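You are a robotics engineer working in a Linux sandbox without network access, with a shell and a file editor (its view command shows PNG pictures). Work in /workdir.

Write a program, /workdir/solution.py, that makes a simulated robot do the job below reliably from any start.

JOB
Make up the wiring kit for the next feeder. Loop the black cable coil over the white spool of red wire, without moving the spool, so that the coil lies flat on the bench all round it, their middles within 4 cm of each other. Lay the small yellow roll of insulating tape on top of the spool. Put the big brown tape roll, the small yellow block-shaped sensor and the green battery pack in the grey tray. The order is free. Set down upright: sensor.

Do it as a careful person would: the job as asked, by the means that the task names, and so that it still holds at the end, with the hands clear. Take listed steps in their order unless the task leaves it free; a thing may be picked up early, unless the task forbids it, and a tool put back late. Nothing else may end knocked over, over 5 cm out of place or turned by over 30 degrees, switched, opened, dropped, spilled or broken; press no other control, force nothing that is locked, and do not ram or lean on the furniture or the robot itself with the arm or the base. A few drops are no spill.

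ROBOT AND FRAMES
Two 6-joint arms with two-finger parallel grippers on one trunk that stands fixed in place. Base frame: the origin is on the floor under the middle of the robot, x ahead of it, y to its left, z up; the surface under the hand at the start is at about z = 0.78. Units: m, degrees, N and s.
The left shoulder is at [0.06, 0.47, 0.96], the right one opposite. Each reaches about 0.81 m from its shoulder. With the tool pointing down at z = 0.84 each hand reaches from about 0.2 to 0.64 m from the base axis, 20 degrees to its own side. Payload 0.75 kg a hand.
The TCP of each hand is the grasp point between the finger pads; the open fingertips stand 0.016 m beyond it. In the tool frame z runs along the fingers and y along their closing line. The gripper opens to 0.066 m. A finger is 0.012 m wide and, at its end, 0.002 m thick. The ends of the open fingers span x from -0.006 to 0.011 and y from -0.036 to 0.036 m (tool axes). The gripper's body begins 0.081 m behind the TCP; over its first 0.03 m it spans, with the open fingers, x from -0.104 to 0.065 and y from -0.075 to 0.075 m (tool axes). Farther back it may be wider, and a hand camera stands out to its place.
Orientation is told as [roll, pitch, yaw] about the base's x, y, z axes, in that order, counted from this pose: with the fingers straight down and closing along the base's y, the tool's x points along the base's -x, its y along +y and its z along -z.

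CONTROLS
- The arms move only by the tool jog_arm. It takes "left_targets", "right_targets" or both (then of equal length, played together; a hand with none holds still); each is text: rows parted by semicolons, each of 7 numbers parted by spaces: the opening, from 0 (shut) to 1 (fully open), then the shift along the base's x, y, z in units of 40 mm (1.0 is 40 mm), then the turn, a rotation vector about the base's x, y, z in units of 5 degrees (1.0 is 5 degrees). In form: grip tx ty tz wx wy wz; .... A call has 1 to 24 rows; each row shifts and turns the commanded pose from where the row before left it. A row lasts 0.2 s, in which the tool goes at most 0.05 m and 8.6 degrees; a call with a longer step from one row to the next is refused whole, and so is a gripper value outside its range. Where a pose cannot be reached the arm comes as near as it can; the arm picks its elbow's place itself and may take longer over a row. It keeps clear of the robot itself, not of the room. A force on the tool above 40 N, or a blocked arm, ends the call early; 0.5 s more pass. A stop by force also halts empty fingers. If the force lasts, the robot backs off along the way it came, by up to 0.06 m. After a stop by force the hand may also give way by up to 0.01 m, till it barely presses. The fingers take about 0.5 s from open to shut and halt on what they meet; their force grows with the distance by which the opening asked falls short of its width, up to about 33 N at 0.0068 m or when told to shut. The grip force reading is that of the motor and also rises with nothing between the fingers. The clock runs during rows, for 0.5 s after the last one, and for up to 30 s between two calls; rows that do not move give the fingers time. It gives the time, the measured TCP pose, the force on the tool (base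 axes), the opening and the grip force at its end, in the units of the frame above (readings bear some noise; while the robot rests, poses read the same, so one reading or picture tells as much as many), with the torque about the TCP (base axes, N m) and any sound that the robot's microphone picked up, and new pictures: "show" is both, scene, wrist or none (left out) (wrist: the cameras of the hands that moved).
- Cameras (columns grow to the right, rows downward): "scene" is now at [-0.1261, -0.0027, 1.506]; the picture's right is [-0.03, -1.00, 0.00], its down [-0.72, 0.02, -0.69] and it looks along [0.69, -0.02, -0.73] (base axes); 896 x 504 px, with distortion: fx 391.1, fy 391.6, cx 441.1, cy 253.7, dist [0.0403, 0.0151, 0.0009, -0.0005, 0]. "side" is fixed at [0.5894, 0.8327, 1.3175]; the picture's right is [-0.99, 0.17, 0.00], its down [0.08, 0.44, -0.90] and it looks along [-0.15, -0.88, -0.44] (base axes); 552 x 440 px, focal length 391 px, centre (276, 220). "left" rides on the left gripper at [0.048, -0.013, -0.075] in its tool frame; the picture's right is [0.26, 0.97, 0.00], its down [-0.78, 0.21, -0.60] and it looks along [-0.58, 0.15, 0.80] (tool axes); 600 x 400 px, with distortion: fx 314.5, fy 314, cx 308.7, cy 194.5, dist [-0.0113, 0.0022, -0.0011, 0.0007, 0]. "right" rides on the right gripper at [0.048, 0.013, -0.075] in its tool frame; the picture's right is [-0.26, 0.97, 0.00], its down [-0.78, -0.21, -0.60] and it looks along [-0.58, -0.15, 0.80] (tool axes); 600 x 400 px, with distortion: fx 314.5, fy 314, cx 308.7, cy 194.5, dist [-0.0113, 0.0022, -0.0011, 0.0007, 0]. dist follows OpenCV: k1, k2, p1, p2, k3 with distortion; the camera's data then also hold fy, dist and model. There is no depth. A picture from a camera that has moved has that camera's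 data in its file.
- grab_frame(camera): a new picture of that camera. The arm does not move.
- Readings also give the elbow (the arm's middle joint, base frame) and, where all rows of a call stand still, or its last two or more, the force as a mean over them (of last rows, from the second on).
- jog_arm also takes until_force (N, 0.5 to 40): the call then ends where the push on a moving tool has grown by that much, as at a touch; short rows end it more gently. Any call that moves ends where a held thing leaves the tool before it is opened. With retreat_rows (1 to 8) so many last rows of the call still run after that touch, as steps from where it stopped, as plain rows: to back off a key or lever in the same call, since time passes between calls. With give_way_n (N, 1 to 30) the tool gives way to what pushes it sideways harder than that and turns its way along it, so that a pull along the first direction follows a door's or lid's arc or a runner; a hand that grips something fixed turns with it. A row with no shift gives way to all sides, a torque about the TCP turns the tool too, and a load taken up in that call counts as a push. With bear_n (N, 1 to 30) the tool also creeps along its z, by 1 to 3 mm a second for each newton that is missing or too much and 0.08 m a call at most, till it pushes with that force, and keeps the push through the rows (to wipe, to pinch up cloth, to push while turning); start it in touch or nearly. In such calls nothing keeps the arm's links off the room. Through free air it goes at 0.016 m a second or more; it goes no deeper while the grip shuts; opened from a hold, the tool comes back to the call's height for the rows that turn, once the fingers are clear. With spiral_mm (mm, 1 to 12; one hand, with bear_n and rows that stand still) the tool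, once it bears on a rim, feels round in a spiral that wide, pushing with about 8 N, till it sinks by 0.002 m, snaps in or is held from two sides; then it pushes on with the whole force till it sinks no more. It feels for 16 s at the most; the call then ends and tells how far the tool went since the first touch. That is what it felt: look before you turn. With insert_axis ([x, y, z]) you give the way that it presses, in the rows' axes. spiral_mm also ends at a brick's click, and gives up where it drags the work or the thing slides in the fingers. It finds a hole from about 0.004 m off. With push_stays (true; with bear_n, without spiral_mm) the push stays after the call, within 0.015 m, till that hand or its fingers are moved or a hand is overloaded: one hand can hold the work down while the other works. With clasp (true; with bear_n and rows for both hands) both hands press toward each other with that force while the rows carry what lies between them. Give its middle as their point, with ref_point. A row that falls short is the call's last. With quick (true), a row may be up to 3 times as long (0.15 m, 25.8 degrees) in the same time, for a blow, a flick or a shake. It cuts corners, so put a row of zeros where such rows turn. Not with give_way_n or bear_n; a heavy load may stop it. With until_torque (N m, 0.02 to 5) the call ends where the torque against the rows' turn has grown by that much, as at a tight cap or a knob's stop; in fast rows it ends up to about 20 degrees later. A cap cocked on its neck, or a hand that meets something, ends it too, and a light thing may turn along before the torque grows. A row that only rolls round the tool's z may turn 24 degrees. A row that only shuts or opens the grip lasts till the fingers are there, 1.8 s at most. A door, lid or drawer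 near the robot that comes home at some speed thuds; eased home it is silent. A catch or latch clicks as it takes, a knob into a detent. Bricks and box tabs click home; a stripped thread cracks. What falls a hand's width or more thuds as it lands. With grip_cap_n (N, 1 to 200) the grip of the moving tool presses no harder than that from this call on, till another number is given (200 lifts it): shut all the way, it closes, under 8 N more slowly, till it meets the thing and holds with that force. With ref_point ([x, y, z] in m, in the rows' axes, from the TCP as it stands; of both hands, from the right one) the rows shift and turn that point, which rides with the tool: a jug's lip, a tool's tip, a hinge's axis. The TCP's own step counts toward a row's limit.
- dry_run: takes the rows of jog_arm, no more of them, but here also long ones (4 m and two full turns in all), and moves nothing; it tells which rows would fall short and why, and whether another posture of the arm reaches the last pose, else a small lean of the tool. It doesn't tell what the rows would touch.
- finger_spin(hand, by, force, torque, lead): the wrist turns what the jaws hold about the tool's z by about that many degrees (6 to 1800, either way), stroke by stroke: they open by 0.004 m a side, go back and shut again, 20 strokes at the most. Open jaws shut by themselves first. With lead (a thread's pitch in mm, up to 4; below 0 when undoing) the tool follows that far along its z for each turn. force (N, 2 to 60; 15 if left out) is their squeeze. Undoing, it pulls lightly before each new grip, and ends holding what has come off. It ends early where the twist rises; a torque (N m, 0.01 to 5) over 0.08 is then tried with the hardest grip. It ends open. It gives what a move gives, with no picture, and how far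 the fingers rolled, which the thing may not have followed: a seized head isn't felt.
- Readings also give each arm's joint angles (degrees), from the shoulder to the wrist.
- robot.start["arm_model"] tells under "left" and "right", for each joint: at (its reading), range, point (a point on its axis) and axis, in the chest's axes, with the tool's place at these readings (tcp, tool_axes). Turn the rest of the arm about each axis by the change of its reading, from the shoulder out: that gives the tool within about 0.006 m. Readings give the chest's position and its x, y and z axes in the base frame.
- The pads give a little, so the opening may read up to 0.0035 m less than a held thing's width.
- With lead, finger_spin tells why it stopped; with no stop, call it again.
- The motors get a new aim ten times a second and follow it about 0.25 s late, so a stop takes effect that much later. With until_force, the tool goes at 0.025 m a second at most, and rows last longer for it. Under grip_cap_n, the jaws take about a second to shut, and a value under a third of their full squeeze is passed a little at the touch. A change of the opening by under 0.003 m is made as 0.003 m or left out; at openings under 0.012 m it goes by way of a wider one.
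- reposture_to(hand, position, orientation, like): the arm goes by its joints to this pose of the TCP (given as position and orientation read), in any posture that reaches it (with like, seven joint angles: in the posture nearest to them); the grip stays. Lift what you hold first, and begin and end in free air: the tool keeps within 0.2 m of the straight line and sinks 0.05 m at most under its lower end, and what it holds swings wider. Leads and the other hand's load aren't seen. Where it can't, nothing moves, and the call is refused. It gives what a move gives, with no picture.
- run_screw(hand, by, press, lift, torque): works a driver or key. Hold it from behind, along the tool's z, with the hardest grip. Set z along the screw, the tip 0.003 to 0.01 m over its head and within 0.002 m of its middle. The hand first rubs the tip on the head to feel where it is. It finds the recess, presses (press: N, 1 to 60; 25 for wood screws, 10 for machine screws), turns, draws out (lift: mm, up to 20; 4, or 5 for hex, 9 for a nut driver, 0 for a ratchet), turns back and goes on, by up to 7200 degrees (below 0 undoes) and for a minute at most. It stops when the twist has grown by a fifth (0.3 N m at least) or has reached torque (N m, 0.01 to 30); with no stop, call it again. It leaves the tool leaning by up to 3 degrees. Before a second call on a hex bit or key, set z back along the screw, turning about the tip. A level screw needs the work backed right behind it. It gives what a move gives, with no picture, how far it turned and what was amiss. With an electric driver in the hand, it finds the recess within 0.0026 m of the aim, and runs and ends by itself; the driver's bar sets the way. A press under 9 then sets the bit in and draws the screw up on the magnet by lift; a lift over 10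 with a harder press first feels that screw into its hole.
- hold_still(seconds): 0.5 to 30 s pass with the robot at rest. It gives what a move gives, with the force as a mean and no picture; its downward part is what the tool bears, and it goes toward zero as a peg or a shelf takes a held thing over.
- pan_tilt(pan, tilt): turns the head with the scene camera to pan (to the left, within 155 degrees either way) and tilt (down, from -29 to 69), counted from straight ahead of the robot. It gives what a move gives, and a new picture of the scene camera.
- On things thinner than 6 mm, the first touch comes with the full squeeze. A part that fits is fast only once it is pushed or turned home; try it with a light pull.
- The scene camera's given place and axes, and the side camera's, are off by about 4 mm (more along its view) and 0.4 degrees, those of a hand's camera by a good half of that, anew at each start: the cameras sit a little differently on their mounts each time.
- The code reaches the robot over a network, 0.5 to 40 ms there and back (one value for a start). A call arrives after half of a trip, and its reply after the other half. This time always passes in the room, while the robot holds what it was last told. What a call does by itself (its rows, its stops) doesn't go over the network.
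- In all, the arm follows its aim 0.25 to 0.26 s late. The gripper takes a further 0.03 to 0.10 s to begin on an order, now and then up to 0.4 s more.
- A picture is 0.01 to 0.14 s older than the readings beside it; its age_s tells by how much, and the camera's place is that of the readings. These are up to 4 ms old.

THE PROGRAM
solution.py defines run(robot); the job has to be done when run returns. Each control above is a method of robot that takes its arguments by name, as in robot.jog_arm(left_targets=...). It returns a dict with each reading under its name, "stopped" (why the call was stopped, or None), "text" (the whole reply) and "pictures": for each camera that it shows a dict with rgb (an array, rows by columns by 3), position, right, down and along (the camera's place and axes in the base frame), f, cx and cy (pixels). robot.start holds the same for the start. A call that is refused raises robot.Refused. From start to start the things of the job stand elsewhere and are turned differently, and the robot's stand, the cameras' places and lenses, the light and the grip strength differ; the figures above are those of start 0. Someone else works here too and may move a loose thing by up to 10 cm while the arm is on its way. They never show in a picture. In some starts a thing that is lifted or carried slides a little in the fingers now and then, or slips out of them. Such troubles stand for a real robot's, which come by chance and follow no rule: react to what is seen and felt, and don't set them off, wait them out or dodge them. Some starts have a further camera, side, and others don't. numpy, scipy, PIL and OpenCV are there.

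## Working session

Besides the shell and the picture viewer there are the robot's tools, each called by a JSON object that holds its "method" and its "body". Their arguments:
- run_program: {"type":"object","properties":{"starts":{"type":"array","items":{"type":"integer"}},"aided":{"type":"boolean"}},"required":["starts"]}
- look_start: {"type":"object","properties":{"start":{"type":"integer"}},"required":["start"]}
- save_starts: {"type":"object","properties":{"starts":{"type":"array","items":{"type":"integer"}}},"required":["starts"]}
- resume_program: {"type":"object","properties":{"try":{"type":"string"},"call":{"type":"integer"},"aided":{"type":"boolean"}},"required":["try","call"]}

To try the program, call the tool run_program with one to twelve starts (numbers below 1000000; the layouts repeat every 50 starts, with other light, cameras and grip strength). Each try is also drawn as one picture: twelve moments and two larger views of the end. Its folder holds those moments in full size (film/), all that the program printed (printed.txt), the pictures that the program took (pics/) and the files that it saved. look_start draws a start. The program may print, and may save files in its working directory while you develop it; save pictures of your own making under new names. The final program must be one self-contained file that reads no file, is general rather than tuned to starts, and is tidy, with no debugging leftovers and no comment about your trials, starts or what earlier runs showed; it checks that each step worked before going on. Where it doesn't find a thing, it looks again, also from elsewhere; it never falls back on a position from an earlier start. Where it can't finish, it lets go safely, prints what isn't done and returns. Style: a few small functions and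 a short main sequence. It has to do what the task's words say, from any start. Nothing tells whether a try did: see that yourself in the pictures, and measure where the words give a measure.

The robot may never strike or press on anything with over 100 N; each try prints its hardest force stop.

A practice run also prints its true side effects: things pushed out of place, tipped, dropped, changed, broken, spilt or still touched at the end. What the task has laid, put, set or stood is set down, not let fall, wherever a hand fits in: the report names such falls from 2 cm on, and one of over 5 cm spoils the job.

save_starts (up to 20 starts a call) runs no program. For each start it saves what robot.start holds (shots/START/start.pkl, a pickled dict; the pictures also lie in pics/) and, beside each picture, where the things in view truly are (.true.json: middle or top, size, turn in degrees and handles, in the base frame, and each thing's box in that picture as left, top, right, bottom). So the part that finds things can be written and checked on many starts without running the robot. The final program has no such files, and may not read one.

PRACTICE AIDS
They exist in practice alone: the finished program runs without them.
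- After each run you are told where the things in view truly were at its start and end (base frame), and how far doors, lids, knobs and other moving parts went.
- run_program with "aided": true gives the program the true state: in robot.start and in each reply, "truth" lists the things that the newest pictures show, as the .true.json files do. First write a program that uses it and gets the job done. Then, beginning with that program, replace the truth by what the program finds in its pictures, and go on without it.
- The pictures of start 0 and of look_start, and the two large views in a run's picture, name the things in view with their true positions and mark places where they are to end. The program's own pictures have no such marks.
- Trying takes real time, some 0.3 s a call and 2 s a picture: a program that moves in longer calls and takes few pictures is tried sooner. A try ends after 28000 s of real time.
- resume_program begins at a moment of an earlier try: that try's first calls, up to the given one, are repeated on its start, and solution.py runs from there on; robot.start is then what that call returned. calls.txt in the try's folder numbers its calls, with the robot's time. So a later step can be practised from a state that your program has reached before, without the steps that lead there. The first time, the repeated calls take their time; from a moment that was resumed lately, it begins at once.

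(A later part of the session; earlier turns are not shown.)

```bash
cd /workdir; cat src/d_build.py src/e_world.py src/f_find.py
```

```text
# ---------------------------------------------------------------- the robot's build

SIDES = ("left", "right")
SHOULDERS = {"left": np.array([0.06, 0.47, 0.96]), "right": np.array([0.06, -0.47, 0.96])}
UPPER_ARM, FOREARM, HAND, FULL_OPENING = 0.30594, 0.3, 0.1997, 0.066
FINGERS_DOWN = np.diag([-1.0, 1.0, -1.0])
FLANGE = np.array([[0.0, 0, 1], [0, 1, 0], [-1, 0, 0]])
# Joints: bearing of the arm, rise of the upper arm, bend of the elbow, then the wrist's roll, pitch and spin.
JOINTS_LOW, JOINTS_HIGH = np.array([-150, 12, 36, -150, 10, -165]), np.array([150, 150, 155, 150, 120, 165])
# Cross-sections of a finger and of its knuckle: z, least x, greatest x, thickness.
FINGER = [(0.016, -0.0017, 0.0085, 0.001), (-0.022, -0.0095, 0.0165, 0.0157), (-0.06, -0.02, 0.0255, 0.025)]
PAD = np.array([0.0034, 0, 0.004])
KNUCKLE = [(-0.0445, 0.0, 0.027, 0.045), (-0.06, 0.0, 0.029, 0.045)]


def elbow_and_wrist(side, joints):
    upper, fore = turn("ZY", joints[..., 0], -joints[..., 1]), turn("ZY", joints[..., 0], joints[..., 2] - joints[..., 1])
    elbow = SHOULDERS[side] + UPPER_ARM * upper[..., 0]
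    return elbow, rigid(elbow + FOREARM * fore[..., 0], fore)


def tool_at(side, joints):
    wrist = elbow_and_wrist(side, joints)[1]
    rotation = wrist[..., :3, :3] @ turn("XYX", *np.moveaxis(joints[..., 3:], -1, 0)) @ FLANGE
    return rigid(wrist[..., :3, 3] + HAND * rotation[..., 2], rotation)


def joints_for(side, tool):
    wrist = tool[..., :3, 3] - HAND * tool[..., :3, 2] - SHOULDERS[side]
    bend = np.arccos(np.clip((np.sum(wrist**2, -1) - UPPER_ARM**2 - FOREARM**2) / (2 * UPPER_ARM * FOREARM), -1, 1))
    rise = np.arcsin(unit(wrist)[..., 2]) + np.arctan2(FOREARM * np.sin(bend), UPPER_ARM + FOREARM * np.cos(bend))
    rest = np.swapaxes(turn("ZY", bearing(wrist), np.degrees(bend - rise)), -1, -2) @ tool[..., :3, :3] @ FLANGE.T
    return np.degrees(np.stack([np.radians(bearing(wrist)), rise, bend, np.arctan2(rest[..., 1, 0], -rest[..., 2, 0]),
                                np.arccos(np.clip(rest[..., 0, 0], -1, 1)), np.arctan2(rest[..., 0, 1], rest[..., 0, 2])], -1))


def joint_margin(joints):
    return np.minimum(joints - JOINTS_LOW, JOINTS_HIGH - joints).min(-1)


def read_pose(reply, side):
    return rigid(reply[side + "_position"], turn("ZYX", *reply[side + "_orientation"][::-1]) @ FINGERS_DOWN)


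def finger_sections(sections, width, sign):
    return [oblong((high - low) / 2, thickness / 2, z) + [(high + low) / 2, sign * (width + thickness) / 2, 0]
            for z, low, high, thickness in sections]


def fingertips(width):
    """The front half of both fingers, as a shape in the tool frame."""
    parts = []
    for sign in (-1, 1):
        tip, root = finger_sections(FINGER[:2], width, sign)
        parts.append([(loop, DARK) for loop in (np.tile(root.mean(0), (4, 1)), root, tip, np.tile(tip.mean(0), (4, 1)))])
    return Shape(*parts)


def finger_corners(tool, width):
    """Corners of the convex parts that hide things from the hand's own camera."""
    return [apply(tool, np.vstack(finger_sections(sections, width, sign)))
            for sections in (FINGER, KNUCKLE) for sign in (-1, 1)]


def arm_corners(side, tool, width):
    """Corners of the convex parts of an arm that hide things from the head camera."""
    elbow, wrist = elbow_and_wrist(side, joints_for(side, tool))
    cube = np.array(list(itertools.product((-1, 1), repeat=3)))
    links = [np.vstack([start + 0.03 * cube, end + 0.03 * cube])
             for start, end in ((SHOULDERS[side], elbow), (elbow, wrist[:3, 3]))]
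    body = [cube * [0.045, 0.08, 0.025] + [0.015, 0, -0.085], cube * [0.06, 0.035, 0.065] + [-0.015, 0, -0.16]]
    return links + [apply(tool, corners) for corners in body] + finger_corners(tool, width)


# ---------------------------------------------------------------- knowing

class World:
    """One Kalman filter for the things' poses, the arms' joint offsets and the errors of the camera mounts."""

    def __init__(self, reply):
        self.reply = reply
        blocks = [*SIDES, *(camera + " camera" for camera in (*SIDES, "scene")), *SHAPES]
        self.slots = {block: slice(6 * k, 6 * k + 6) for k, block in enumerate(blocks)}
        self.state, self.covariance = np.zeros(6 * len(blocks)), np.zeros((6 * len(blocks),) * 2)
        self.poses, self.holders, self.seen_from_head = {}, {}, set()
        for side in SIDES:
            self.loosen(side, np.diag([1.3, 0.6, 0.6, 3, 1.3, 2.7])**2)
            self.loosen(side + " camera", doubt(0.0022, 0.0022, 0.25, 0.25))
        self.loosen("scene camera", doubt(0.004, 0.006, 0.4, 0.4))

    def loosen(self, block, covariance):
        self.covariance[self.slots[block], self.slots[block]] += covariance

    def assume(self, name, pose, covariance, holder=None):
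        """Starts a thing afresh; the pose of a held thing is given in the tool frame."""
        slot = self.slots[name]
        self.covariance[slot], self.covariance[:, slot], self.state[slot] = 0, 0, 0
        self.loosen(name, covariance)
        self.poses[name], self.holders[name] = pose, holder
        self.seen_from_head.discard(name)

    def forget(self, name):
        self.poses.pop(name, None)
        self.holders.pop(name, None)

    def offsets(self, side):
        return self.state[self.slots[side]]

    def width(self, side):
        return self.reply[side + "_gripper_width"]

    def tool(self, side, state=None):
        """Where a hand truly is."""
        state = self.state if state is None else state
        return tool_at(side, joints_for(side, read_pose(self.reply, side)) + state[self.slots[side]])

    def pose(self, name, state=None):
        """Where a thing, or the fingers of a hand, truly are."""
        state = self.state if state is None else state
        if name in SIDES:
            return self.tool(name, state)
        if name not in self.poses:
            raise Setback(f"the {name} is lost from sight")
        pose = stepped(self.poses[name], state[self.slots[name]])
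        return self.tool(self.holders[name], state) @ pose if self.holders[name] else pose

    def layout(self):
        return {name: self.pose(name) for name in self.poses}

    def camera(self, camera, state=None):
        state = self.state if state is None else state
        picture = self.reply["pictures"][camera]
        axes = Rotation.from_matrix(np.column_stack([picture[key] for key in ("right", "down", "along")])).as_matrix()
        pose = rigid(picture["position"], axes) @ stepped(np.eye(4), state[self.slots[camera + " camera"]])
        return self.tool(camera, state) @ inverse(read_pose(self.reply, camera)) @ pose if camera in SIDES else pose

    def others(self, name):
        return [(SHAPES[other], self.pose(other)) for other in self.poses if other != name]

    def view(self, camera, masked=True):
        view = View(self.reply["pictures"][camera], camera)
        self.aim(view, masked)
        return view

    def aim(self, view, masked=True):
        """Gives a view of the latest reply the camera's best known place."""
        if view.name in SIDES:
            parts = finger_corners(self.tool(view.name), self.width(view.name))
        else:
            parts = [corners for side in SIDES for corners in arm_corners(side, self.tool(side), self.width(side))]
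        view.set_camera(self.camera(view.name), parts if masked else [])

    def expectation(self, view, name):
        """How a thing's pose in a view depends on the state, and the covariance of that pose."""
        pose, slopes = self.pose(name), np.zeros((6, len(self.state)))
        for block in {name, view.name + " camera", view.name, self.holders.get(name)} & set(self.slots):
            for k in range(len(self.state))[self.slots[block]]:
                state = self.state.copy()
                state[k] += 1e-5
                apparent = view.camera @ inverse(self.camera(view.name, state)) @ self.pose(name, state)
                slopes[:, k] = step_between(pose, apparent) / 1e-5
        if view.name in (name, self.holders.get(name)):
            play = doubt(0.0005, 0.0005, 0.3, 0.3)
        else:
            play = doubt(0.0012, 0.0012, 0.4, 0.4)
        return slopes, slopes @ self.covariance @ slopes.T + play

    def learn(self, view, name, shape, start, least_match, spans=(4, 3, 2, 2)):
        """Fits a thing to a view from the start pose on, and takes the result into the filter."""
        slopes, covariance = self.expectation(view, name)
        expected, information = self.pose(name), inverse(covariance)
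        sighting = fit(view, shape, start, information, [] if name in SIDES else self.others(name), spans, expected)
        if sighting.match >= least_match:
            gain = self.covariance @ slopes.T @ information
            self.state += gain @ step_between(expected, sighting.pose)
            self.covariance -= gain @ (covariance - inverse(information + sighting.information)) @ gain.T
            self.aim(view)
            if view.name == "scene":
                self.seen_from_head.add(name)
        return sighting

    def calibrate_hand_camera(self, side):
        """Finds the camera's place on the hand from the fingertips in its picture."""
        view = self.view(side, masked=False)
        return self.learn(view, side, fingertips(self.width(side)), self.tool(side), 0.15, (24, 16, 10, 6, 4, 3, 2))


# ---------------------------------------------------------------- finding

SEARCH_ORDER = ("spool", "coil", "roll", "tape", "tray", "stamp", "battery", "sensor")
BENCH_TILES = [(x, y) for x in (0.27, 0.47, 0.67) for y in (-0.5, -0.3, -0.1, 0.1, 0.3, 0.5)]
MAY_TOPPLE = ("sensor", "battery", "roll", "tape")
LEAST_MATCH, FAIR_MATCH, GOOD_MATCH = 0.25, 0.36, 0.45


def lies_round(name, pose):
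    """Whether a thing looks the same however it is turned on the bench."""
    return name in ROUND and abs(pose[2, 2]) > 0.7


def in_tray(world, pose):
    return "tray" in world.poses and outside_rectangle((inverse(world.pose("tray")) @ pose)[:2, 3], TRAY_INSIDE) < 0


def support_level(world, name, pose):
    """Height of what a thing at this place rests on."""
    if name == "tape" and "spool" in world.poses and apart(pose, world.pose("spool")) < 0.045:
        return BENCH + SPOOL_HEIGHT
    return BENCH + TRAY_FLOOR * (name != "tray" and in_tray(world, pose))


def middle_of(name, pose):
    return apply(pose, UP[None] * BULKS[name][4] / 2)[0]


def centred(name, pose, place=(0, 0)):
    """The pose shifted so that the thing's middle is over a place."""
    return shifted(pose, np.r_[place - middle_of(name, pose)[:2], 0])


def set_on(name, pose, level):
    """The pose turned to rest on its lowest face, at this level."""
    sides = np.vstack([pose[:3, :3].T, -pose[:3, :3].T])
    rotation = Rotation.align_vectors([UP], [sides[sides[:, 2].argmax()]])[0].as_matrix() @ pose[:3, :3]
    return centred(name, rigid(UP * (level - (SHAPES[name].corners @ rotation[2]).min()), rotation), middle_of(name, pose)[:2])


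def overlaps(world, name, pose):
    """Whether a thing could not be at this pose for the others; a box is not looked for within a ring."""
    points, middle = apply(pose, SHAPES[name].points), rigid(middle_of(name, pose))
    return any(distance_to(other, place, points).min() < -0.0055
               or (name in BOXES and lies_round(other, place) and apart(middle, place) < BULKS[other][3] + 0.006)
               for other, place in world.layout().items() if other != name)


def quality(sighting):
    return sighting.match * min(1, sighting.shown / 0.4)


def fits_near(world, view, name, guess, covariance, yaws):
    """The best fits within 2 cm of a guess."""
    others, shape = world.others(name), SHAPES[name]
    starts = [pose for _, pose in search(view, shape, guess, 0.02, [0] if lies_round(name, guess) else yaws, others, 2)]
    return [fit(view, shape, pose, inverse(covariance), others, view.spans[-6:]) for pose in starts]


def all_rests(world, name, pose):
    """A thing at the same place on each of its faces."""
    place, level = middle_of(name, pose)[:2], support_level(world, name, pose)
    rotations = turn("XY", (0, 90, -90, 0, 0, 180), (0, 0, 0, 90, -90, 0))[:3 if name in ROUND else 6]
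    return [centred(name, set_on(name, rigid(rotation=rotation), level), place) for rotation in rotations]


def best_anywhere(world, view, name, guesses, covariance):
    """The best fit within 11 cm of any of the guesses that is clear of the other things; it may also have toppled."""
    def best(poses, yaws):
        sightings = [each for pose in poses for each in fits_near(world, view, name, pose, covariance, yaws)]
        return max((each for each in sightings if not overlaps(world, name, each.pose)), key=quality, default=Sighting(guesses[0]))

    yaws = [0] if lies_round(name, guesses[0]) else np.arange(0, 180, 15 if name == "tray" or view.name in SIDES else 36)
    found = [entry for guess in guesses for entry in search(view, SHAPES[name], guess, 0.11, yaws, count=4)]
    poses = [pose for _, pose in sorted(found, key=lambda entry: -entry[0])]
    plain = best([pose for pose in poses if not overlaps(world, name, pose)][:5], np.arange(-45, 46, 15))
    if name not in MAY_TOPPLE or quality(plain) > 0.65:
        return plain
    fallen = best([each for pose in poses[:2] for each in all_rests(world, name, pose)], np.arange(0, 180, 15))
    return fallen if quality(fallen) > quality(plain) + 0.1 else plain


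def start_afresh(world, view, name, sighting):
    pose = set_on(name, sighting.pose, support_level(world, name, sighting.pose))
    world.assume(name, pose, doubt(0.02, 0.0005, 0.3, 0.1 if lies_round(name, pose) else 20))
    world.learn(view, name, SHAPES[name], sighting.pose, LEAST_MATCH)


def find(world, view, name, least=FAIR_MATCH):
    """Searches the whole bench for a thing, takes it in if it fits at least so well, and tells how well it does."""
    guesses = [standing(x, y, BENCH) for x, y in BENCH_TILES]
    if name == "tape" and "spool" in world.poses:
        guesses.append(shifted(world.pose("spool"), UP * SPOOL_HEIGHT))
    sighting = best_anywhere(world, view, name, guesses, doubt(0.02, 0.004, 0.6, 20))
    if quality(sighting) >= least:
        start_afresh(world, view, name, sighting)
    return quality(sighting)


def share_in_sight(world, view, name):
    """The share of a thing's outline that a view should show."""
    outline = Outline(view, SHAPES[name], world.pose(name), world.others(name))
    return outline.weight @ view.clear[view.nearest(outline.pixels)] / outline.whole


def change(name, before, after):
    """The step between two poses of a thing, leaving out what does not show."""
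    step = step_between(before, after)
    step[3:] -= before[:3, 2] * (before[:3, 2] @ step[3:]) * (name in ROUND)
    return step


def likeliest(name, sightings, expected, covariance, loose):
    """The best of the fits that were made with the loose covariance, and whether it is a surprise; a surprise has to fit better."""
    def surprise(sighting):
        step, spread = change(name, expected, sighting.pose), inverse(inverse(loose) + sighting.information)
        return min(step @ inverse(covariance + spread) @ step / 30, 1)

    best = max(sightings, key=lambda sighting: quality(sighting) - 0.18 * surprise(sighting))
    return best, surprise(best) == 1


def verdict(name, before, after):
    step = change(name, before, after)
    return "moved" if np.linalg.norm(step[:3]) > 0.009 or np.degrees(np.linalg.norm(step[3:])) > 9 else "there"


def track(world, view, name):
    """Follows a thing that stands somewhere: 'there', 'moved', 'gone' or 'hidden'."""
    expected, share = world.pose(name), share_in_sight(world, view, name)
    if share < 0.25 or (view.name in SIDES and np.linalg.norm(expected[:3, 3] - view.eye) > 0.3):
        return "hidden"
    covariance = world.expectation(view, name)[1]
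    loose = covariance + doubt(0.015, 0, 0, 15)
    sightings = [fit(view, SHAPES[name], expected, inverse(loose), world.others(name), view.spans)]
    sightings += fits_near(world, view, name, expected, loose, (-12, 0, 12))
    if max(each.match for each in sightings) < GOOD_MATCH:
        sightings.append(best_anywhere(world, view, name, [expected], loose))
    sighting, surprising = likeliest(name, sightings, expected, covariance, loose)
    if quality(sighting) < FAIR_MATCH if surprising else sighting.match < LEAST_MATCH:
        return "gone" if share > 0.5 and sightings[0].match < 0.2 else "hidden"
    if surprising:
        start_afresh(world, view, name, sighting)
        return verdict(name, expected, sighting.pose)
    if view.name in SIDES or name not in world.seen_from_head:
        world.learn(view, name, SHAPES[name], sighting.pose, LEAST_MATCH)
    return "there"


def grip_doubt(held, scale):
    """Covariance of a thing in the fingers: it slides along the pads and pivots between them."""
    lever = np.eye(6)
    lever[:3, 3:] = np.cross(np.eye(3), held[:3, 3]).T
    return lever @ np.diag(np.r_[0.002, 0.0007, 0.002, np.radians([2.5, 3, 2.5])] * scale)**2 @ lever.T


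def slips(name, held):
    """Poses that a thing may have slipped to in the fingers."""
    if name == "coil":
        sags, pivots, slides = grid(np.sign(held[1, 3]) * np.array([-8, 4, 14, 24, 36]), (-12, 0, 12), 0)
    else:
        sags, pivots, slides = grid(0, (-36, -18, 0, 18, 36), (0.002, 0.012))
    return rigid(PAD + slides[:, None] * UP, turn("XY", sags, pivots)) @ shifted(held, -PAD)


def track_held(world, view, name):
    """Follows a thing in the fingers, the coil with the head camera: 'there', 'moved' or 'hidden'."""
    if (name == "coil") != (view.name == "scene") or share_in_sight(world, view, name) < 0.2:
        return "hidden"
    side, expected, covariance = world.holders[name], world.pose(name), world.expectation(view, name)[1]
    tool = world.tool(side)
    held, axes = inverse(tool) @ expected, np.kron(np.eye(2), tool[:3, :3])
    loose = covariance + axes @ grip_doubt(held, 4) @ axes.T

    def fit_from(pose):
        return fit(view, SHAPES[name], pose, inverse(loose), world.others(name), view.spans)

    sightings = [fit_from(expected)]
    if sightings[0].match < 0.6:
        sightings += map(fit_from, tool @ slips(name, held))
    sighting, surprising = likeliest(name, sightings, expected, covariance, loose)
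    if sighting.match < LEAST_MATCH:
        return "hidden"
    if surprising:
        held = inverse(tool) @ sighting.pose
        world.assume(name, held, grip_doubt(held, 2.5), side)
    world.learn(view, name, SHAPES[name], sighting.pose, LEAST_MATCH)
    return verdict(name, expected, sighting.pose)


def take_in(world, side, watched):
    """Brings all things up to date from the head's and a hand's picture; tells what was seen of each.

    A thing counts as there if either camera says so, but the watched one must not be missed by the hand's camera.
    """
    news = {}
    for camera in ("scene", side):
        view = world.view(camera)
        for name in [name for name in SEARCH_ORDER if name in world.poses]:
            seen = track_held(world, view, name) if world.holders[name] else track(world, view, name)
            if (name, camera, seen) == (watched, side, "gone"):
                news[name] = seen
            news[name] = max(seen, news.get(name, seen), key=("hidden", "gone", "there", "moved").index)
    return news
```

```bash
cd /workdir; cat src/g_plan.py
```

```text
# ---------------------------------------------------------------- planning

TILTS = (-20, -10, 0, 10, 20, 28, 35, 42, 48)
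YAWS = np.arange(0, 360, 15)
ROOM_TO_TAKE, ROOM_TO_LEAVE, COIL_LEAN = 0.022, 0.009, 8
RISES = {"coil": 0.105, "tape": 0.035, "tray": 0.045}
Plan = collections.namedtuple("Plan", "cost side grasp width goal")
Goals = collections.namedtuple("Goals", "poses costs")
NO_PLAN = Plan(np.inf, None, None, None, None)


def shortfall(value, wanted, least):
    """A cost that is 0 from the wanted value up, 4 at the least value and endless below that."""
    return np.where(value < least, np.inf, 4 * ramp(value, wanted, least)**2)


def pinches(points, rotations):
    return rigid(points - rotations @ PAD, rotations)


def box_grasps(name):
    """Grasps across the narrow sides of a box, from all round."""
    half_x, half_y, _, _, height, _ = BULKS[name]
    grasps, widths = [], []
    for axes, width in ((np.eye(3), 2 * half_y), (turn("Z", 90), 2 * half_x), (turn("X", 90), height)):
        if width < 0.055:
            flips, tilts, backs = grid((0, 180), np.arange(0, 360, 7.5), (0.005, 0.01) if name == "sensor" else 0.01)
            rotations = axes @ turn("ZY", flips, tilts) @ FINGERS_DOWN
            grasps.append(pinches(UP * height / 2 - rotations[..., 2] * backs[:, None], rotations))
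            widths += [width] * len(tilts)
    return np.concatenate(grasps), np.array(widths)


def wall_grasps(name):
    """Grasps of a ring's or the tray's wall, all the way round."""
    if name == "tray":
        spots = [(x, y, 0.021, 0) for x in np.linspace(-0.07, 0.07, 7) for y in (-0.068, 0.068)]
        spots, width = np.array(spots + [(x, y, 0.021, 90) for x in (-0.098, 0.098) for y in (-0.04, -0.02, 0, 0.02, 0.04)]), 0.005
    else:
        _, _, inside, outside, _, _ = BULKS[name]
        height = {"roll": 0.024, "tape": 0.017, "coil": 0.021}[name]
        spots, width = np.c_[circle((outside - inside) / 2, height, len(YAWS)), YAWS + 90], outside + inside
    spot, flips, tilts = grid(range(len(spots)), (0, 180), (-8, 0, 8) if name == "coil" else TILTS)
    leans = np.where(flips, -COIL_LEAN, COIL_LEAN) * (name == "coil")
    rotations = turn("ZYX", spots[spot, 3] + flips, -tilts, leans) @ FINGERS_DOWN
    return pinches(spots[spot, :3], rotations), np.full(len(spot), width)


def grasps_of(name):
    """Tool poses in a thing's frame, and how wide the thing is at each."""
    return box_grasps(name) if name in BOXES else wall_grasps(name)


def hand_points(opening):
    """Points on the fingers and on the gripper's body, in the tool frame."""
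    fingers = []
    for sign in (-1, 1):
        tip, middle, root = finger_sections(FINGER, opening, sign)
        loops = np.vstack([np.linspace(tip, middle, 4), np.linspace(middle, root, 3)[1:]])
        fingers.append(loops.reshape(-1, 3))
    front = np.column_stack(grid(np.linspace(-0.104, 0.065, 6), np.linspace(-0.075, 0.075, 7), -0.081))
    flanks = np.column_stack(grid((-0.104, 0.065), np.linspace(-0.075, 0.075, 5), (-0.111, -0.14)))
    camera = np.column_stack(grid(0.055, (-0.03, 0, 0.03), -0.068))
    return np.vstack(fingers), np.vstack([front, flanks, camera])


def footprint(name, rest):
    """Points that cover a thing as seen from above, a little over its foot."""
    hull = cv2.convexHull(apply(rest, SHAPES[name].corners)[:, :2].astype(np.float32))[:, 0]
    ends = zip(hull, np.roll(hull, 1, 0))
    rim = np.vstack([np.linspace(a, b, int(np.linalg.norm(b - a) / 0.008) + 1, endpoint=False) for a, b in ends])
    rings = [rim] + [rim.mean(0) + (rim[::3] - rim.mean(0)) * k for k in (0.8, 0.58, 0.25)[:2 if name == "coil" else 3]]
    return np.pad(np.vstack(rings), ((0, 0), (0, 1)), constant_values=0.018)


def clearance(obstacles, points):
    distances = [distance_to(name, pose, points).min(-1) for name, pose in obstacles]
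    return np.min([np.ones(points.shape[:-2]), *distances], axis=0)


def obstacles_for(layout, name):
    return [(other, pose) for other, pose in layout.items() if other != name]


def viewpoint(tools, distance):
    """Back along the fingers, from where the hand's camera shows what they are about to take."""
    return shifted(tools, tools[..., :3, 0] * 0.008 - tools[..., :3, 2] * distance)


def reach_cost(side, tools, *others):
    """How awkward tool poses are, together with the other poses that go with them."""
    leaning = ((180 - tilt_of(tools)) / 45)**2 + 2 * np.maximum(tools[:, 2, 0], 0)**2
    return leaning + 0.4 * shortfall(joint_margin(joints_for(side, np.stack([tools, *others]))).min(0), 14, 0)


def crowding_cost(obstacles, tools, openings):
    """How near the hand comes to the bench, to other things and to the robot's trunk at these tool poses."""
    cost = np.zeros(len(tools))
    for opening in np.unique(openings):
        chosen = openings == opening
        fingers, body = (apply(tools[chosen], points) for points in hand_points(opening))
        cost[chosen] = (shortfall(clearance(obstacles, fingers), 0.011, 0.001)
                        + shortfall(fingers[..., 2].min(-1) - BENCH, 0.004, 0.002)
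                        + shortfall(np.minimum(clearance(obstacles, body), body[..., 2].min(-1) - BENCH - 0.01), 0.025, 0.002)
                        + shortfall(body[..., 0].min(-1), 0.16, 0.125))
    return cost


def taking_cost(obstacles, side, tools, widths):
    costs = reach_cost(side, tools, shifted(tools, UP * 0.05), viewpoint(tools, 0.11))
    usable = np.isfinite(costs)
    costs[usable] += crowding_cost(obstacles, tools[usable], np.minimum(widths[usable] + ROOM_TO_TAKE, FULL_OPENING))
    return costs


def best_placing(layout, name, side, grasps, widths, costs, goals):
    """The best pairing of one of the grasps with one of the goals."""
    grasp, goal = grid(np.flatnonzero(np.isfinite(costs)), np.flatnonzero(np.isfinite(goals.costs)))
    if not len(grasp):
        return NO_PLAN
    tools = goals.poses[goal] @ grasps[grasp]
    total = costs[grasp] + goals.costs[goal] + reach_cost(side, tools, shifted(tools, UP * RISES.get(name, 0.065)))
    total += np.sum(((joints_for(side, tools) - joints_for(side, layout[name] @ grasps)[grasp]) / 200)**2, -1)
    plan = NO_PLAN
    for batch in np.array_split(np.argsort(total), len(total) // 1500 + 1)[:8]:
        if total[batch[0]] + 1 < plan.cost:
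            total[batch] += crowding_cost(obstacles_for(layout, name), tools[batch], widths[grasp[batch]] + ROOM_TO_LEAVE)
            k = batch[total[batch].argmin()]
            plan = best_of(plan, Plan(total[k], side, grasps[grasp[k]], widths[grasp[k]], goals.poses[goal[k]]))
    return plan


def best_of(*plans):
    return min(plans, key=lambda plan: plan.cost)


def plan_move(layout, name, goals):
    """The best hand, grasp and goal for a thing that stands somewhere."""
    grasps, widths = grasps_of(name)
    costs = {side: taking_cost(obstacles_for(layout, name), side, layout[name] @ grasps, widths) for side in SIDES}
    return best_of(*(best_placing(layout, name, side, grasps, widths, costs[side], goals) for side in SIDES))


def cheapest(poses, costs, groups, count):
    """The cheapest few goals of each group."""
    kept = np.concatenate([np.flatnonzero(groups == group)[np.argsort(costs[groups == group])[:count]]
                           for group in np.unique(groups)])
    kept = kept[np.isfinite(costs[kept])]
    return Goals(poses[kept], costs[kept])


def varied(goals, variants, costs=0):
    """Each goal with each of the variants, which are poses in the goal's own frame."""
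    return Goals((goals.poses[:, None] @ variants).reshape(-1, 4, 4), (goals.costs[:, None] + costs + np.zeros(len(variants))).ravel())


def resting(name, pose):
    """A thing at the origin, resting on the face that is lowest in this pose."""
    rest = set_on(name, rigid((0, 0, 0), pose[:3, :3]), 0)
    level = rest[:3, 0] if abs(rest[2, 0]) < 0.5 else rest[:3, 2]
    return standing(0, 0, 0, -bearing(level)) @ centred(name, rest)


def bench_goals(layout, name, rest):
    """Free places on the bench, where both arms are at ease."""
    x, y = grid(np.arange(0.29, 0.5, 0.025), np.arange(-0.33, 0.34, 0.03))
    places = standing(x, y, BENCH)
    obstacles = obstacles_for(layout, name) + [("coil", layout["spool"])] * ("spool" in layout and name != "coil")
    rim = footprint(name, rest)
    rim = np.vstack([rim, circle(np.linalg.norm(rim[:, :2], axis=1).max(), 0.018)])
    costs = shortfall(clearance(obstacles, apply(places, rim)), 0.04, 0.006) + apart(places, layout[name])
    return varied(cheapest(places, costs, np.round(y / 0.15), 5), standing(0, 0, 0, YAWS) @ rest)


def stopover_goals(layout, name, goals):
    """Places on the bench from which one of the hands brings a thing to its goals with ease."""
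    (grasps, widths), rest = grasps_of(name), resting(name, layout[name])
    on_bench = crowding_cost([], shifted(rest, UP * BENCH) @ grasps, widths)
    last = best_of(*(best_placing(layout, name, side, grasps, widths, on_bench, goals) for side in SIDES))
    poses, costs = bench_goals(layout, name, rest)
    if last.goal is None:
        return Goals(poses, costs + np.inf)
    widths = np.full(len(poses), last.width)
    return Goals(poses, costs + taking_cost(obstacles_for(layout, name), last.side, poses @ last.grasp, widths) + last.cost + 2)


def roll_berth(tray):
    """The roll's place in the tray's frame: at the end that is farther from the left arm."""
    shoulder = apply(inverse(tray), SHOULDERS["left"][None])[0]
    return standing(-0.039 * np.sign(shoulder[0]), 0, TRAY_FLOOR)


def tray_goals(layout, name, packed):
    """Free places in the tray that leave room for what is still to come."""
    tray, berth = layout["tray"], roll_berth(layout["tray"])
    rest = resting(name, layout[name] if name == "battery" else np.eye(4))
    obstacles = [(other, pose) for other, pose in obstacles_for(layout, name) if apart(pose, tray) < 0.12]
    if name != "roll":
        obstacles.append(("berth", layout["roll"] if "roll" in packed else tray @ berth))
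    x, y, yaws = grid(np.arange(-0.08, 0.081, 0.004), np.arange(-0.048, 0.049, 0.004), 0 if name in ROUND else YAWS[:12])
    places = tray @ standing(x, y, TRAY_FLOOR, yaws)
    costs = shortfall(clearance(obstacles, apply(places, footprint(name, rest))), 0.011, 0.002)
    if name == "roll":
        costs += ramp(np.abs(x - berth[0, 3]), 0, 0.012) * 3 * (len(packed) < 2)
    elif not {"sensor", "battery"} & set(packed):
        costs += ramp(np.abs(y), 0.045 if name == "sensor" else 0.03, 0.01) * 3
    turns = YAWS if name in ROUND else np.array([0, 180])
    return varied(cheapest(places, costs, yaws, 12 if name in ROUND else 30), standing(0, 0, 0, turns) @ rest)


def spool_top_goals(layout):
    return Goals(standing(*layout["spool"][:2, 3], BENCH + SPOOL_HEIGHT, YAWS), np.zeros(len(YAWS)))


def round_spool_goals(layout):
    x, y = grid(*[np.arange(-0.012, 0.013, 0.004)] * 2)
    places = standing(layout["spool"][0, 3] + x, layout["spool"][1, 3] + y, BENCH)
    others = [(name, pose) for name, pose in obstacles_for(layout, "coil") if apart(pose, layout["spool"]) > 0.04]
    costs = (shortfall(clearance(others, apply(places, footprint("coil", np.eye(4)))), 0.008, 0.001)
             + shortfall(0.017 - np.hypot(x, y), 0.017, 0.004))
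    heights, yaws = grid((0, 0.008, 0.016), YAWS)
    return varied(cheapest(places, costs, 0 * x, 16), standing(0, 0, heights, yaws), heights * 100)


def tray_trouble(layout, trays):
    """What it costs to leave the tray at these poses: it may be in the coil's way, or far from the left arm."""
    gap = distance_to("coil", layout["spool"], apply(trays, footprint("tray", np.eye(4)))).min(-1)
    far = np.linalg.norm((trays @ roll_berth(layout["tray"]))[..., :2, 3] - SHOULDERS["left"][:2], axis=-1)
    return (np.maximum(0.008 - gap, 0) / 0.005)**2 + (np.maximum(far - 0.675, 0) / 0.02)**2


def tray_shift_goals(layout):
    """Places for the tray that are still well within its own place."""
    home = layout["tray"]
    x, y, yaws = grid(*[np.arange(-0.04, 0.041, 0.005)] * 2, np.arange(-20, 21, 5))
    trays = standing(home[0, 3] + x, home[1, 3] + y, BENCH, yaw_of(home) + yaws)
    room = clearance(obstacles_for(layout, "tray"), apply(trays, footprint("tray", np.eye(4))))
    costs = (tray_trouble(layout, trays) + shortfall(0.0395 - np.hypot(x, y), 0.0395, 0) / 4 + (yaws / 25)**2
             + shortfall(room, 0.012, 0.003))
    return cheapest(trays, costs, yaws, 8)


KIT = ("roll", "sensor", "battery")
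BASES = {"tape": "spool", "coil": "spool", "roll": "tray", "sensor": "tray", "battery": "tray"}


def is_in_place(layout, name):
    if not {name, BASES[name]} <= set(layout):
        return False
    pose, base = layout[name], layout[BASES[name]]
    foot = apply(pose, SHAPES[name].corners)[:, 2].min() - BENCH
    if name == "tape":
        return apart(pose, base) < 0.02 and abs(foot - SPOOL_HEIGHT) < 0.01
    if name == "coil":
        return apart(pose, base) < 0.028 and foot < 0.01 and tilt_of(pose) < 6
    inside = outside_rectangle(apply(inverse(base) @ pose, SHAPES[name].corners)[:, :2], TRAY_INSIDE).max() < 0.004
    return inside and foot < 0.014 and (name != "sensor" or tilt_of(pose) < 10)


def goals_for(layout, name):
    """Where a thing is to go next; a sensor that lies is first stood up on the bench, a quarter turn at a time."""
    if name == "sensor" and tilt_of(layout[name]) > 60:
        return bench_goals(layout, name, resting(name, rigid(rotation=turn("X", 90 * (tilt_of(layout[name]) > 135)))))
    if name in KIT:
        return tray_goals(layout, name, [other for other in KIT if other != name and is_in_place(layout, other)])
    return spool_top_goals(layout) if name == "tape" else round_spool_goals(layout)


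def plan_sensor(layout, goals, plan_to):
    """Of the plans for each side of the tray and each way round, the one that leaves the battery the easiest way in."""
    def total(plan):
        after = {**layout, "sensor": plan.goal}
        return plan.cost + min(plan_move(after, "battery", goals_for(after, "battery")).cost, 12)

    local = inverse(layout["tray"]) @ goals.poses
    groups = 2 * (local[:, 1, 3] > 0) + (np.abs(local[:, 0, 0]) > 0.7)
    plans = [plan_to(layout, "sensor", Goals(goals.poses, np.where(groups == group, goals.costs, np.inf))) for group in range(4)]
    return min((plan for plan in plans if plan.goal is not None), key=total, default=NO_PLAN)


def best_route(layout, name, plan_to):
    """The plan to a thing's goal or, where that is too awkward, to a stopover on the bench."""
    if not {name, BASES[name]} <= set(layout):
        return NO_PLAN
    goals = goals_for(layout, name)
    if name == "sensor" and tilt_of(layout[name]) <= 60 and "battery" in layout and not is_in_place(layout, "battery"):
        direct = plan_sensor(layout, goals, plan_to)
    else:
        direct = plan_to(layout, name, goals)
    return direct if direct.cost < 7 else best_of(direct, plan_to(layout, name, stopover_goals(layout, name, goals)))
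```

```bash
cd /workdir; cat src/h_arm.py src/i_job.py
```

```text
# ---------------------------------------------------------------- moving

FRICTION = np.array([0.1, 0.8, 0.35, 0.1, 0.15, 0.05])
LONGEST_REACH, TRAVEL_REACH, TRAVEL_HEIGHT = 0.577, 0.569, BENCH + 0.11
PARKED = {"left": rigid([0.3, 0.55, 1.06], turn("Z", 10) @ FINGERS_DOWN),
          "right": rigid([0.3, -0.55, 1.06], turn("Z", -10) @ FINGERS_DOWN)}


def within_reach(side, tool, reach=LONGEST_REACH):
    """The pose, drawn toward the shoulder if need be."""
    wrist = tool[:3, 3] - HAND * tool[:3, 2] - SHOULDERS[side]
    excess = np.hypot(*wrist[:2]) - np.sqrt(reach**2 - wrist[2]**2)
    return shifted(tool, -max(excess, 0) * unit(wrist * [1, 1, 0]))


class Arm:
    """Moves one hand to true poses, making up for the joints' offsets, softness and friction."""

    def __init__(self, robot, world, side):
        self.robot, self.world, self.side = robot, world, side
        self.grip, self.parked = min(world.width(side) / FULL_OPENING, 1), False
        self.aim, self.slack = self.read_joints(), np.zeros(6)

    def read_joints(self):
        return joints_for(self.side, read_pose(self.world.reply, self.side))

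    @property
    def tool(self):
        return self.world.tool(self.side)

    @property
    def load(self):
        return next((name for name, holder in self.world.holders.items() if holder == self.side), None)

    def has_lost_load(self):
        return self.load not in (None, "tray") and self.world.width(self.side) < 0.005

    def points(self):
        """Points of the hand and of what it holds, in the tool frame."""
        load = [apply(inverse(self.tool) @ self.world.pose(self.load), SHAPES[self.load].corners)] if self.load else []
        return np.vstack([*hand_points(self.world.width(self.side)), *load])

    def send(self, steps, **options):
        rows = [" ".join(f"{value:.4f}" for value in (self.grip, *step[:3] / 0.04, *np.degrees(step[3:]) / 5)) for step in steps]
        for first in range(0, len(rows), 24):
            try:
                self.world.reply = self.robot.jog_arm(**{self.side + "_targets": ";".join(rows[first:first + 24])}, **options)
                trouble = self.world.reply["stopped"]
            except self.robot.Refused as refusal:
                trouble = f"refused: {refusal}"
            if trouble:
                self.aim, self.slack = self.read_joints(), np.zeros(6)
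                raise Setback(f"the {self.side} arm stopped: {trouble}")

    def set_opening(self, opening):
        self.grip = min(opening / FULL_OPENING, 1)
        self.rest()

    def rest(self):
        self.send(np.zeros((3, 6)))

    def take_pictures(self):
        self.send(np.zeros((1, 6)), show="both")

    def follow(self, path, pace=0.028):
        """Runs through a list of true joint angles, easing in and out, at pace metres a row at most."""
        now = self.read_joints()
        path = np.vstack([now, np.clip(path - self.world.offsets(self.side), JOINTS_LOW - 8, JOINTS_HIGH + 5)])
        tools = tool_at(self.side, path)
        steps = np.array([step_between(*pair) for pair in zip(tools, tools[1:])])
        effort = np.r_[0, np.cumsum(np.max([np.linalg.norm(steps[:, :3], axis=1) / pace, np.linalg.norm(steps[:, 3:], axis=1) / 0.1,
                                            np.abs(np.diff(path, axis=0)).max(1) / 7], 0))]
        speeds = np.ones(int(effort[-1] + 2.2))
        speeds[[0, -1]] = 0.4
        marks = np.cumsum(speeds) / speeds.sum() * effort[-1]
        aims, sag = [tool_at(self.side, self.aim)], self.aim - now - FRICTION * self.slack
        for joints in np.column_stack([np.interp(marks, effort, angles) for angles in path.T]):
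            self.slack, now = np.clip(self.slack + (joints - now) / 0.25, -1, 1), joints
            self.aim = joints + sag + FRICTION * self.slack
            aims.append(tool_at(self.side, self.aim))
        self.parked = False
        self.send([step_between(*pair) for pair in zip(aims, aims[1:])] + [np.zeros(6)])

    def line(self, start, end):
        step = step_between(start, end)
        return np.array([joints_for(self.side, within_reach(self.side, stepped(start, step * k))) for k in np.linspace(0, 1, 9)[1:]])

    def miss(self, goal):
        """How far the hand is from a pose, with a degree counted as 2 mm."""
        step = step_between(self.tool, within_reach(self.side, goal))
        return max(np.linalg.norm(step[:3]), np.degrees(np.linalg.norm(step[3:])) * 0.002)

    def move(self, goal, tolerance=0.002, pace=0.015, tries=5):
        """Goes straight to a pose, and corrects until it is there."""
        for _ in range(tries):
            if self.miss(goal) > tolerance:
                self.follow(self.line(self.tool, goal), pace)

    def raised(self, tool):
        rise = max(TRAVEL_HEIGHT - apply(tool, self.points())[:, 2].min(), 0)
        return within_reach(self.side, shifted(tool, UP * rise), TRAVEL_REACH)

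    def travel(self, goal, tolerance=0.004):
        """Goes up, over everything on the bench and down to a pose."""
        if self.miss(goal) > 0.03:
            self.move(self.raised(self.tool), 0.012, tries=3)
            start, end, points = self.tool, self.raised(goal), self.points()
            path = np.linspace(joints_for(self.side, start), joints_for(self.side, end), 25)
            for _ in range(3):
                tools = tool_at(self.side, path)
                rise = np.maximum(np.linspace(start[2, 3], end[2, 3], len(path)) - tools[:, 2, 3],
                                  TRAVEL_HEIGHT - apply(tools, points)[..., 2].min(1))
                path[:, :3] = [joints_for(self.side, within_reach(self.side, shifted(tool, UP * up)))[:3] for tool, up in zip(tools, rise)]
            self.follow(path[1:])
        self.move(goal, tolerance)

    def park(self):
        if not self.parked:
            self.travel(PARKED[self.side], 0.05)
            self.parked = True


# ---------------------------------------------------------------- handling

def look(arm, watched=None):
    arm.take_pictures()
    if arm.has_lost_load():
        raise Setback(f"the {arm.load} slipped out of the fingers")
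    if arm.load:
        arm.world.loosen(arm.load, grip_doubt(arm.world.poses[arm.load], 0.4))
    return take_in(arm.world, arm.side, watched)


def confirm(arm, names, allowed, watched=None):
    """Looks, and makes sure that these things are where they were."""
    news = look(arm, watched)
    for name in names:
        if news[name] not in allowed:
            if news[name] != "moved":
                arm.world.forget(name)
            raise Setback(f"the {name} is not where it was ({news[name]})")


def clear_of_things(arm, tool):
    """The pose, raised until the hand is well clear of everything."""
    obstacles, points = obstacles_for(arm.world.layout(), arm.load), arm.points()
    while clearance(obstacles, apply(tool, points)) < 0.018:
        tool = shifted(tool, UP * 0.005)
    return tool


def finger_depth(name, pose, tool):
    """How far the fingertips reach below the top of a thing."""
    return apply(pose, SHAPES[name].corners)[:, 2].max() - apply(tool, hand_points(FULL_OPENING)[0])[:, 2].min()


def above(name, pose, tool, margin):
    return shifted(tool, UP * (finger_depth(name, pose, tool) + margin))


def pick_up(arm, name, plan):
    world = arm.world

    def grasp():
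        return world.pose(name) @ plan.grasp

    arm.set_opening(plan.width + ROOM_TO_TAKE)
    arm.travel(clear_of_things(arm, viewpoint(grasp(), 0.11)), 0.01)
    confirm(arm, [name], ("there",), watched=name)
    arm.move(above(name, world.pose(name), grasp(), 0.012), 0.004)
    confirm(arm, [name], ("there", "hidden"))
    arm.move(above(name, world.pose(name), grasp(), 0.008), pace=0.01)
    arm.move(grasp(), pace=0.008, tries=2)
    confirm(arm, [name], ("there", "hidden", "gone"))
    arm.move(grasp(), tries=3)
    off = step_between(np.eye(4), inverse(grasp()) @ arm.tool)
    if np.linalg.norm(off[:3]) > 0.007:
        raise Setback(f"the fingers did not get round the {name}")
    arm.set_opening(0)
    if not -0.007 < world.width(arm.side) - plan.width < 0.006:
        world.forget(name)
        raise Setback(f"the fingers did not close on the {name}")
    held = inverse(plan.grasp @ stepped(np.eye(4), off * [1, 0, 1, 0, 1, 0]))
    world.assume(name, held, grip_doubt(held, 1), arm.side)
    world.loosen(arm.side, np.diag([0.05, 0.15, 0.15, 0.3, 0.3, 0.3])**2)


def lift(arm):
    """Raises the load, and sees how it has settled in the fingers."""
    high = arm.raised(arm.tool)
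    arm.move(shifted(arm.tool, UP * min(high[2, 3] - arm.tool[2, 3], 0.03)), 0.01, 0.008, 2)
    arm.move(high, 0.012, tries=2)
    arm.world.loosen(arm.load, grip_doubt(arm.world.poses[arm.load], 1))
    look(arm)


def lift_firmly(arm):
    """Lifts the load; if it has slid toward the fingertips, it is set back to be taken again."""
    name, world = arm.load, arm.world
    origin, tool = world.pose(name), arm.tool
    lift(arm)
    if finger_depth(name, origin, origin @ inverse(world.pose(name)) @ arm.tool) < 0.68 * finger_depth(name, origin, tool):
        lower(arm, origin)
        let_go(arm)
        raise Setback(f"the {name} slid in the fingers")


def plan_setting_down(arm, to_bench):
    """The goal for the load, which may land at a slight tilt and pivot flat between the pads."""
    name, layout, pivots = arm.load, arm.world.layout(), np.array([0, -4, 4, -8, 8])
    grasp = inverse(layout[name]) @ arm.tool
    grasps, widths = grasp @ rigid(PAD, turn("Y", pivots)) @ rigid(-PAD), np.full(len(pivots), arm.world.width(arm.side))

    def plan_to(layout, name, goals):
        return best_placing(layout, name, arm.side, grasps, widths, (pivots / 4)**2, goals)

    plan = NO_PLAN if to_bench else best_route(layout, name, plan_to)
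    if plan.goal is None:
        plan = plan_to(layout, name, bench_goals(layout, name, resting(name, layout[name])))
    if plan.goal is None:
        raise Setback(f"there is no way to set the {name} down")
    return plan.goal @ plan.grasp @ inverse(grasp)


def carry(arm, to_bench=False):
    """Brings the load over its goal, and returns that goal."""
    name = arm.load
    for attempt in range(5):
        goal = plan_setting_down(arm, to_bench)
        hover = shifted(goal @ inverse(arm.world.pose(name)) @ arm.tool, UP * RISES.get(name, 0.065))
        if attempt and arm.miss(hover) < 0.02 * attempt:
            arm.move(hover)
            return goal
        arm.travel(hover)
        look(arm)
    raise Setback(f"the {name} did not get over its place")


def lower(arm, goal):
    """Lowers the load to its goal, which goes with the spool or tray that it belongs to, and on until it rests."""
    name, world = arm.load, arm.world
    bases = {base: world.pose(base) for base in world.poses if base == BASES[name] and apart(goal, world.pose(base)) < 0.12}

    def tool(height):
        place = next((world.pose(base) @ inverse(before) @ goal for base, before in bases.items()), goal)
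        return shifted(place @ inverse(world.pose(name)) @ arm.tool, UP * height)

    for height in (RISES.get(name, 0.065) * 0.7, 0.012):
        arm.move(tool(height), pace=0.01, tries=2)
        confirm(arm, [*bases, name], ("there", "hidden"))
        arm.move(tool(height), pace=0.01, tries=2)
        if apart(arm.tool, tool(0)) > 0.011:
            raise Setback(f"the {name} is not over its place")
    arm.move(tool(0.004), pace=0.005, tries=2)
    press_home(arm)


def gap_under_load(arm):
    pose = arm.world.pose(arm.load)
    return apply(pose, SHAPES[arm.load].corners)[:, 2].min() - support_level(arm.world, arm.load, pose)


def press_home(arm):
    """Sinks in small steps until the load, or a fingertip, rests."""
    stalls = 0
    while stalls < (1 if gap_under_load(arm) < 0.003 else 3) and gap_under_load(arm) > -0.008:
        before = arm.tool
        arm.follow(arm.line(before, shifted(before, -UP * 0.004)), 0.003)
        stalls = stalls + 1 if before[2, 3] - arm.tool[2, 3] < 0.0015 else 0
    if gap_under_load(arm) > 0.014:
        raise Setback(f"the {arm.load} is caught on something")


def let_go(arm):
    name, world = arm.load, arm.world
    pose, tool = world.pose(name), arm.tool
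    world.assume(name, set_on(name, pose, support_level(world, name, pose)), doubt(0.004, 0.0005, 0.3, 0.1 if name in ROUND else 4))
    arm.set_opening(world.width(arm.side) + ROOM_TO_LEAVE + 0.001)
    arm.move(above(name, pose, tool, 0.02), 0.008, 0.01, 4)
    arm.move(clear_of_things(arm, viewpoint(tool, 0.1)), 0.015, tries=2)
    arm.set_opening(FULL_OPENING)
    confirm(arm, [name], ("there", "moved"))


def recover(arm):
    """After a setback: notes a lost load, and frees and raises an empty hand."""
    arm.rest()
    if arm.has_lost_load():
        arm.world.forget(arm.load)
    if arm.load == "tray":
        let_go(arm)
    if not arm.load and not arm.parked:
        if arm.grip == 0:
            arm.set_opening(arm.world.width(arm.side) + ROOM_TO_LEAVE)
        arm.move(arm.raised(arm.tool), 0.012, 0.01, 3)


def give_up(arm):
    """Sets the load on the bench or, failing that, on whatever lies under it."""
    try:
        lift(arm)
        lower(arm, carry(arm, to_bench=True))
    except Setback:
        with contextlib.suppress(Setback):
            press_home(arm)
    let_go(arm)


# ---------------------------------------------------------------- the job

MOST_STEPS, MOST_TRIES = 45, 7
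LOOKOUTS = [(side, rigid([x, y, 1.03], turn("Y", -tilt) @ FINGERS_DOWN))
            for side, y in (("left", 0.22), ("right", -0.22)) for x, tilt in ((0.2, 0), (0.45, 10))]
WORDS = {"tape": "the insulating tape is not on the spool", "coil": "the coil is not round the spool",
         "roll": "the tape roll is not in the tray", "sensor": "the sensor is not upright in the tray",
         "battery": "the battery pack is not in the tray"}


class Job:
    def __init__(self, robot):
        self.robot, self.world = robot, World(robot.start)
        self.arms = {side: Arm(robot, self.world, side) for side in SIDES}
        self.tries, self.surveyed = collections.Counter(), False
        for side in SIDES:
            self.world.calibrate_hand_camera(side)

    def missing(self):
        return [name for name in SEARCH_ORDER if name not in self.world.poses and name != "stamp"]

    def not_done(self):
        return [name for name in BASES if self.world.holders.get(name) or not is_in_place(self.world.layout(), name)]

    def survey(self):
        """Looks over the bench with the head, then with the hands for what the head could not make out."""
        world, qualities = self.world, {}
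        for arm in self.arms.values():
            arm.park()
        world.reply = self.robot.pan_tilt(pan=0, tilt=50)
        view = world.view("scene")
        for name in SEARCH_ORDER:
            if name in world.poses and not world.holders[name] and track(world, view, name) == "gone":
                world.forget(name)
            if name not in world.poses:
                qualities[name] = find(world, view, name)
        for side, lookout in LOOKOUTS:
            unsure = [name for name in qualities if name != "stamp" and qualities[name] < 0.4 + 0.04 * self.tries[name]]
            if unsure and not self.arms[side].load:
                arm = self.use(side)
                arm.travel(lookout, 0.02)
                arm.set_opening(FULL_OPENING)
                arm.take_pictures()
                view = world.view(side)
                for name in unsure:
                    qualities[name] = max(qualities[name], find(world, view, name, max(qualities[name], FAIR_MATCH)))
        self.surveyed = True

    def use(self, side):
        """One arm, with the other out of its way."""
        self.arms["left" if side == "right" else "right"].park()
        return self.arms[side]

    def choose(self):
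        """The next thing to move and the plan for it. The empty tray is first drawn aside a little if it has to be."""
        layout, to_do = self.world.layout(), self.not_done()
        if {"tray", "spool"} <= set(layout) and self.tries["tray"] < 3 and set(KIT) <= set(to_do):
            plan = plan_move(layout, "tray", tray_shift_goals(layout)) if tray_trouble(layout, layout["tray"]) > 1.5 else NO_PLAN
            if plan.goal is not None:
                return "tray", plan
        for name in to_do:
            plan = best_route(layout, name, plan_move) if self.tries[name] < MOST_TRIES else NO_PLAN
            if plan.goal is not None:
                return name, plan
        return None, NO_PLAN

    def move_thing(self, name, plan):
        arm = self.use(plan.side)
        self.tries[name] += 1
        pick_up(arm, name, plan)
        if name == "tray":
            self.tries[name] = 3
            arm.move(shifted(plan.goal @ inverse(self.world.pose(name)) @ arm.tool, UP * 0.003), 0.003, 0.008, 3)
        else:
            lift_firmly(arm)
            lower(arm, carry(arm))
        let_go(arm)

    def resume(self, arm):
        """Goes on with a load that is still in the hand."""
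        self.use(arm.side)
        self.tries[arm.load] += 0.5
        lift(arm)
        lower(arm, carry(arm, to_bench=self.tries[arm.load] % 3 == 0 or self.tries[arm.load] > MOST_TRIES))
        let_go(arm)

    def step(self):
        """Does the next thing there is to do; false when a fresh look shows nothing more."""
        if self.missing() and not self.surveyed:
            self.survey()
        holding = [arm for arm in self.arms.values() if arm.load]
        name, plan = (None, NO_PLAN) if holding else self.choose()
        surveyed, self.surveyed = self.surveyed, False
        if holding:
            self.resume(holding[0])
        elif name:
            self.move_thing(name, plan)
        elif surveyed:
            return False
        else:
            self.survey()
        return True

    def recover(self):
        for arm in self.arms.values():
            with contextlib.suppress(Setback):
                recover(arm)

    def finish(self):
        """Empties the hands, takes them clear and says what is not done."""
        for arm in self.arms.values():
            with contextlib.suppress(Setback):
                if arm.load:
                    give_up(arm)
            with contextlib.suppress(Setback):
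                arm.park()
        print("Not done: " + "; ".join(WORDS[name] for name in self.not_done()) if self.not_done() else "The kit is made up.")


def run(robot):
    job = Job(robot)
    for _ in range(MOST_STEPS):
        try:
            if not job.step():
                break
        except Setback as setback:
            print("Setback:", setback)
            job.recover()
    job.finish()
```

```bash
cd /workdir; for s in 25 23; do echo == $s; grep -A30 Traceback runs/018_start$s/printed.txt | cut -c1-200; done; ls runs/018_start25
```

```text
== 25
== 23
calls.txt
film
film.png
log.pkl
out.txt
pics
printed.txt
solution.py
trace.pkl
```

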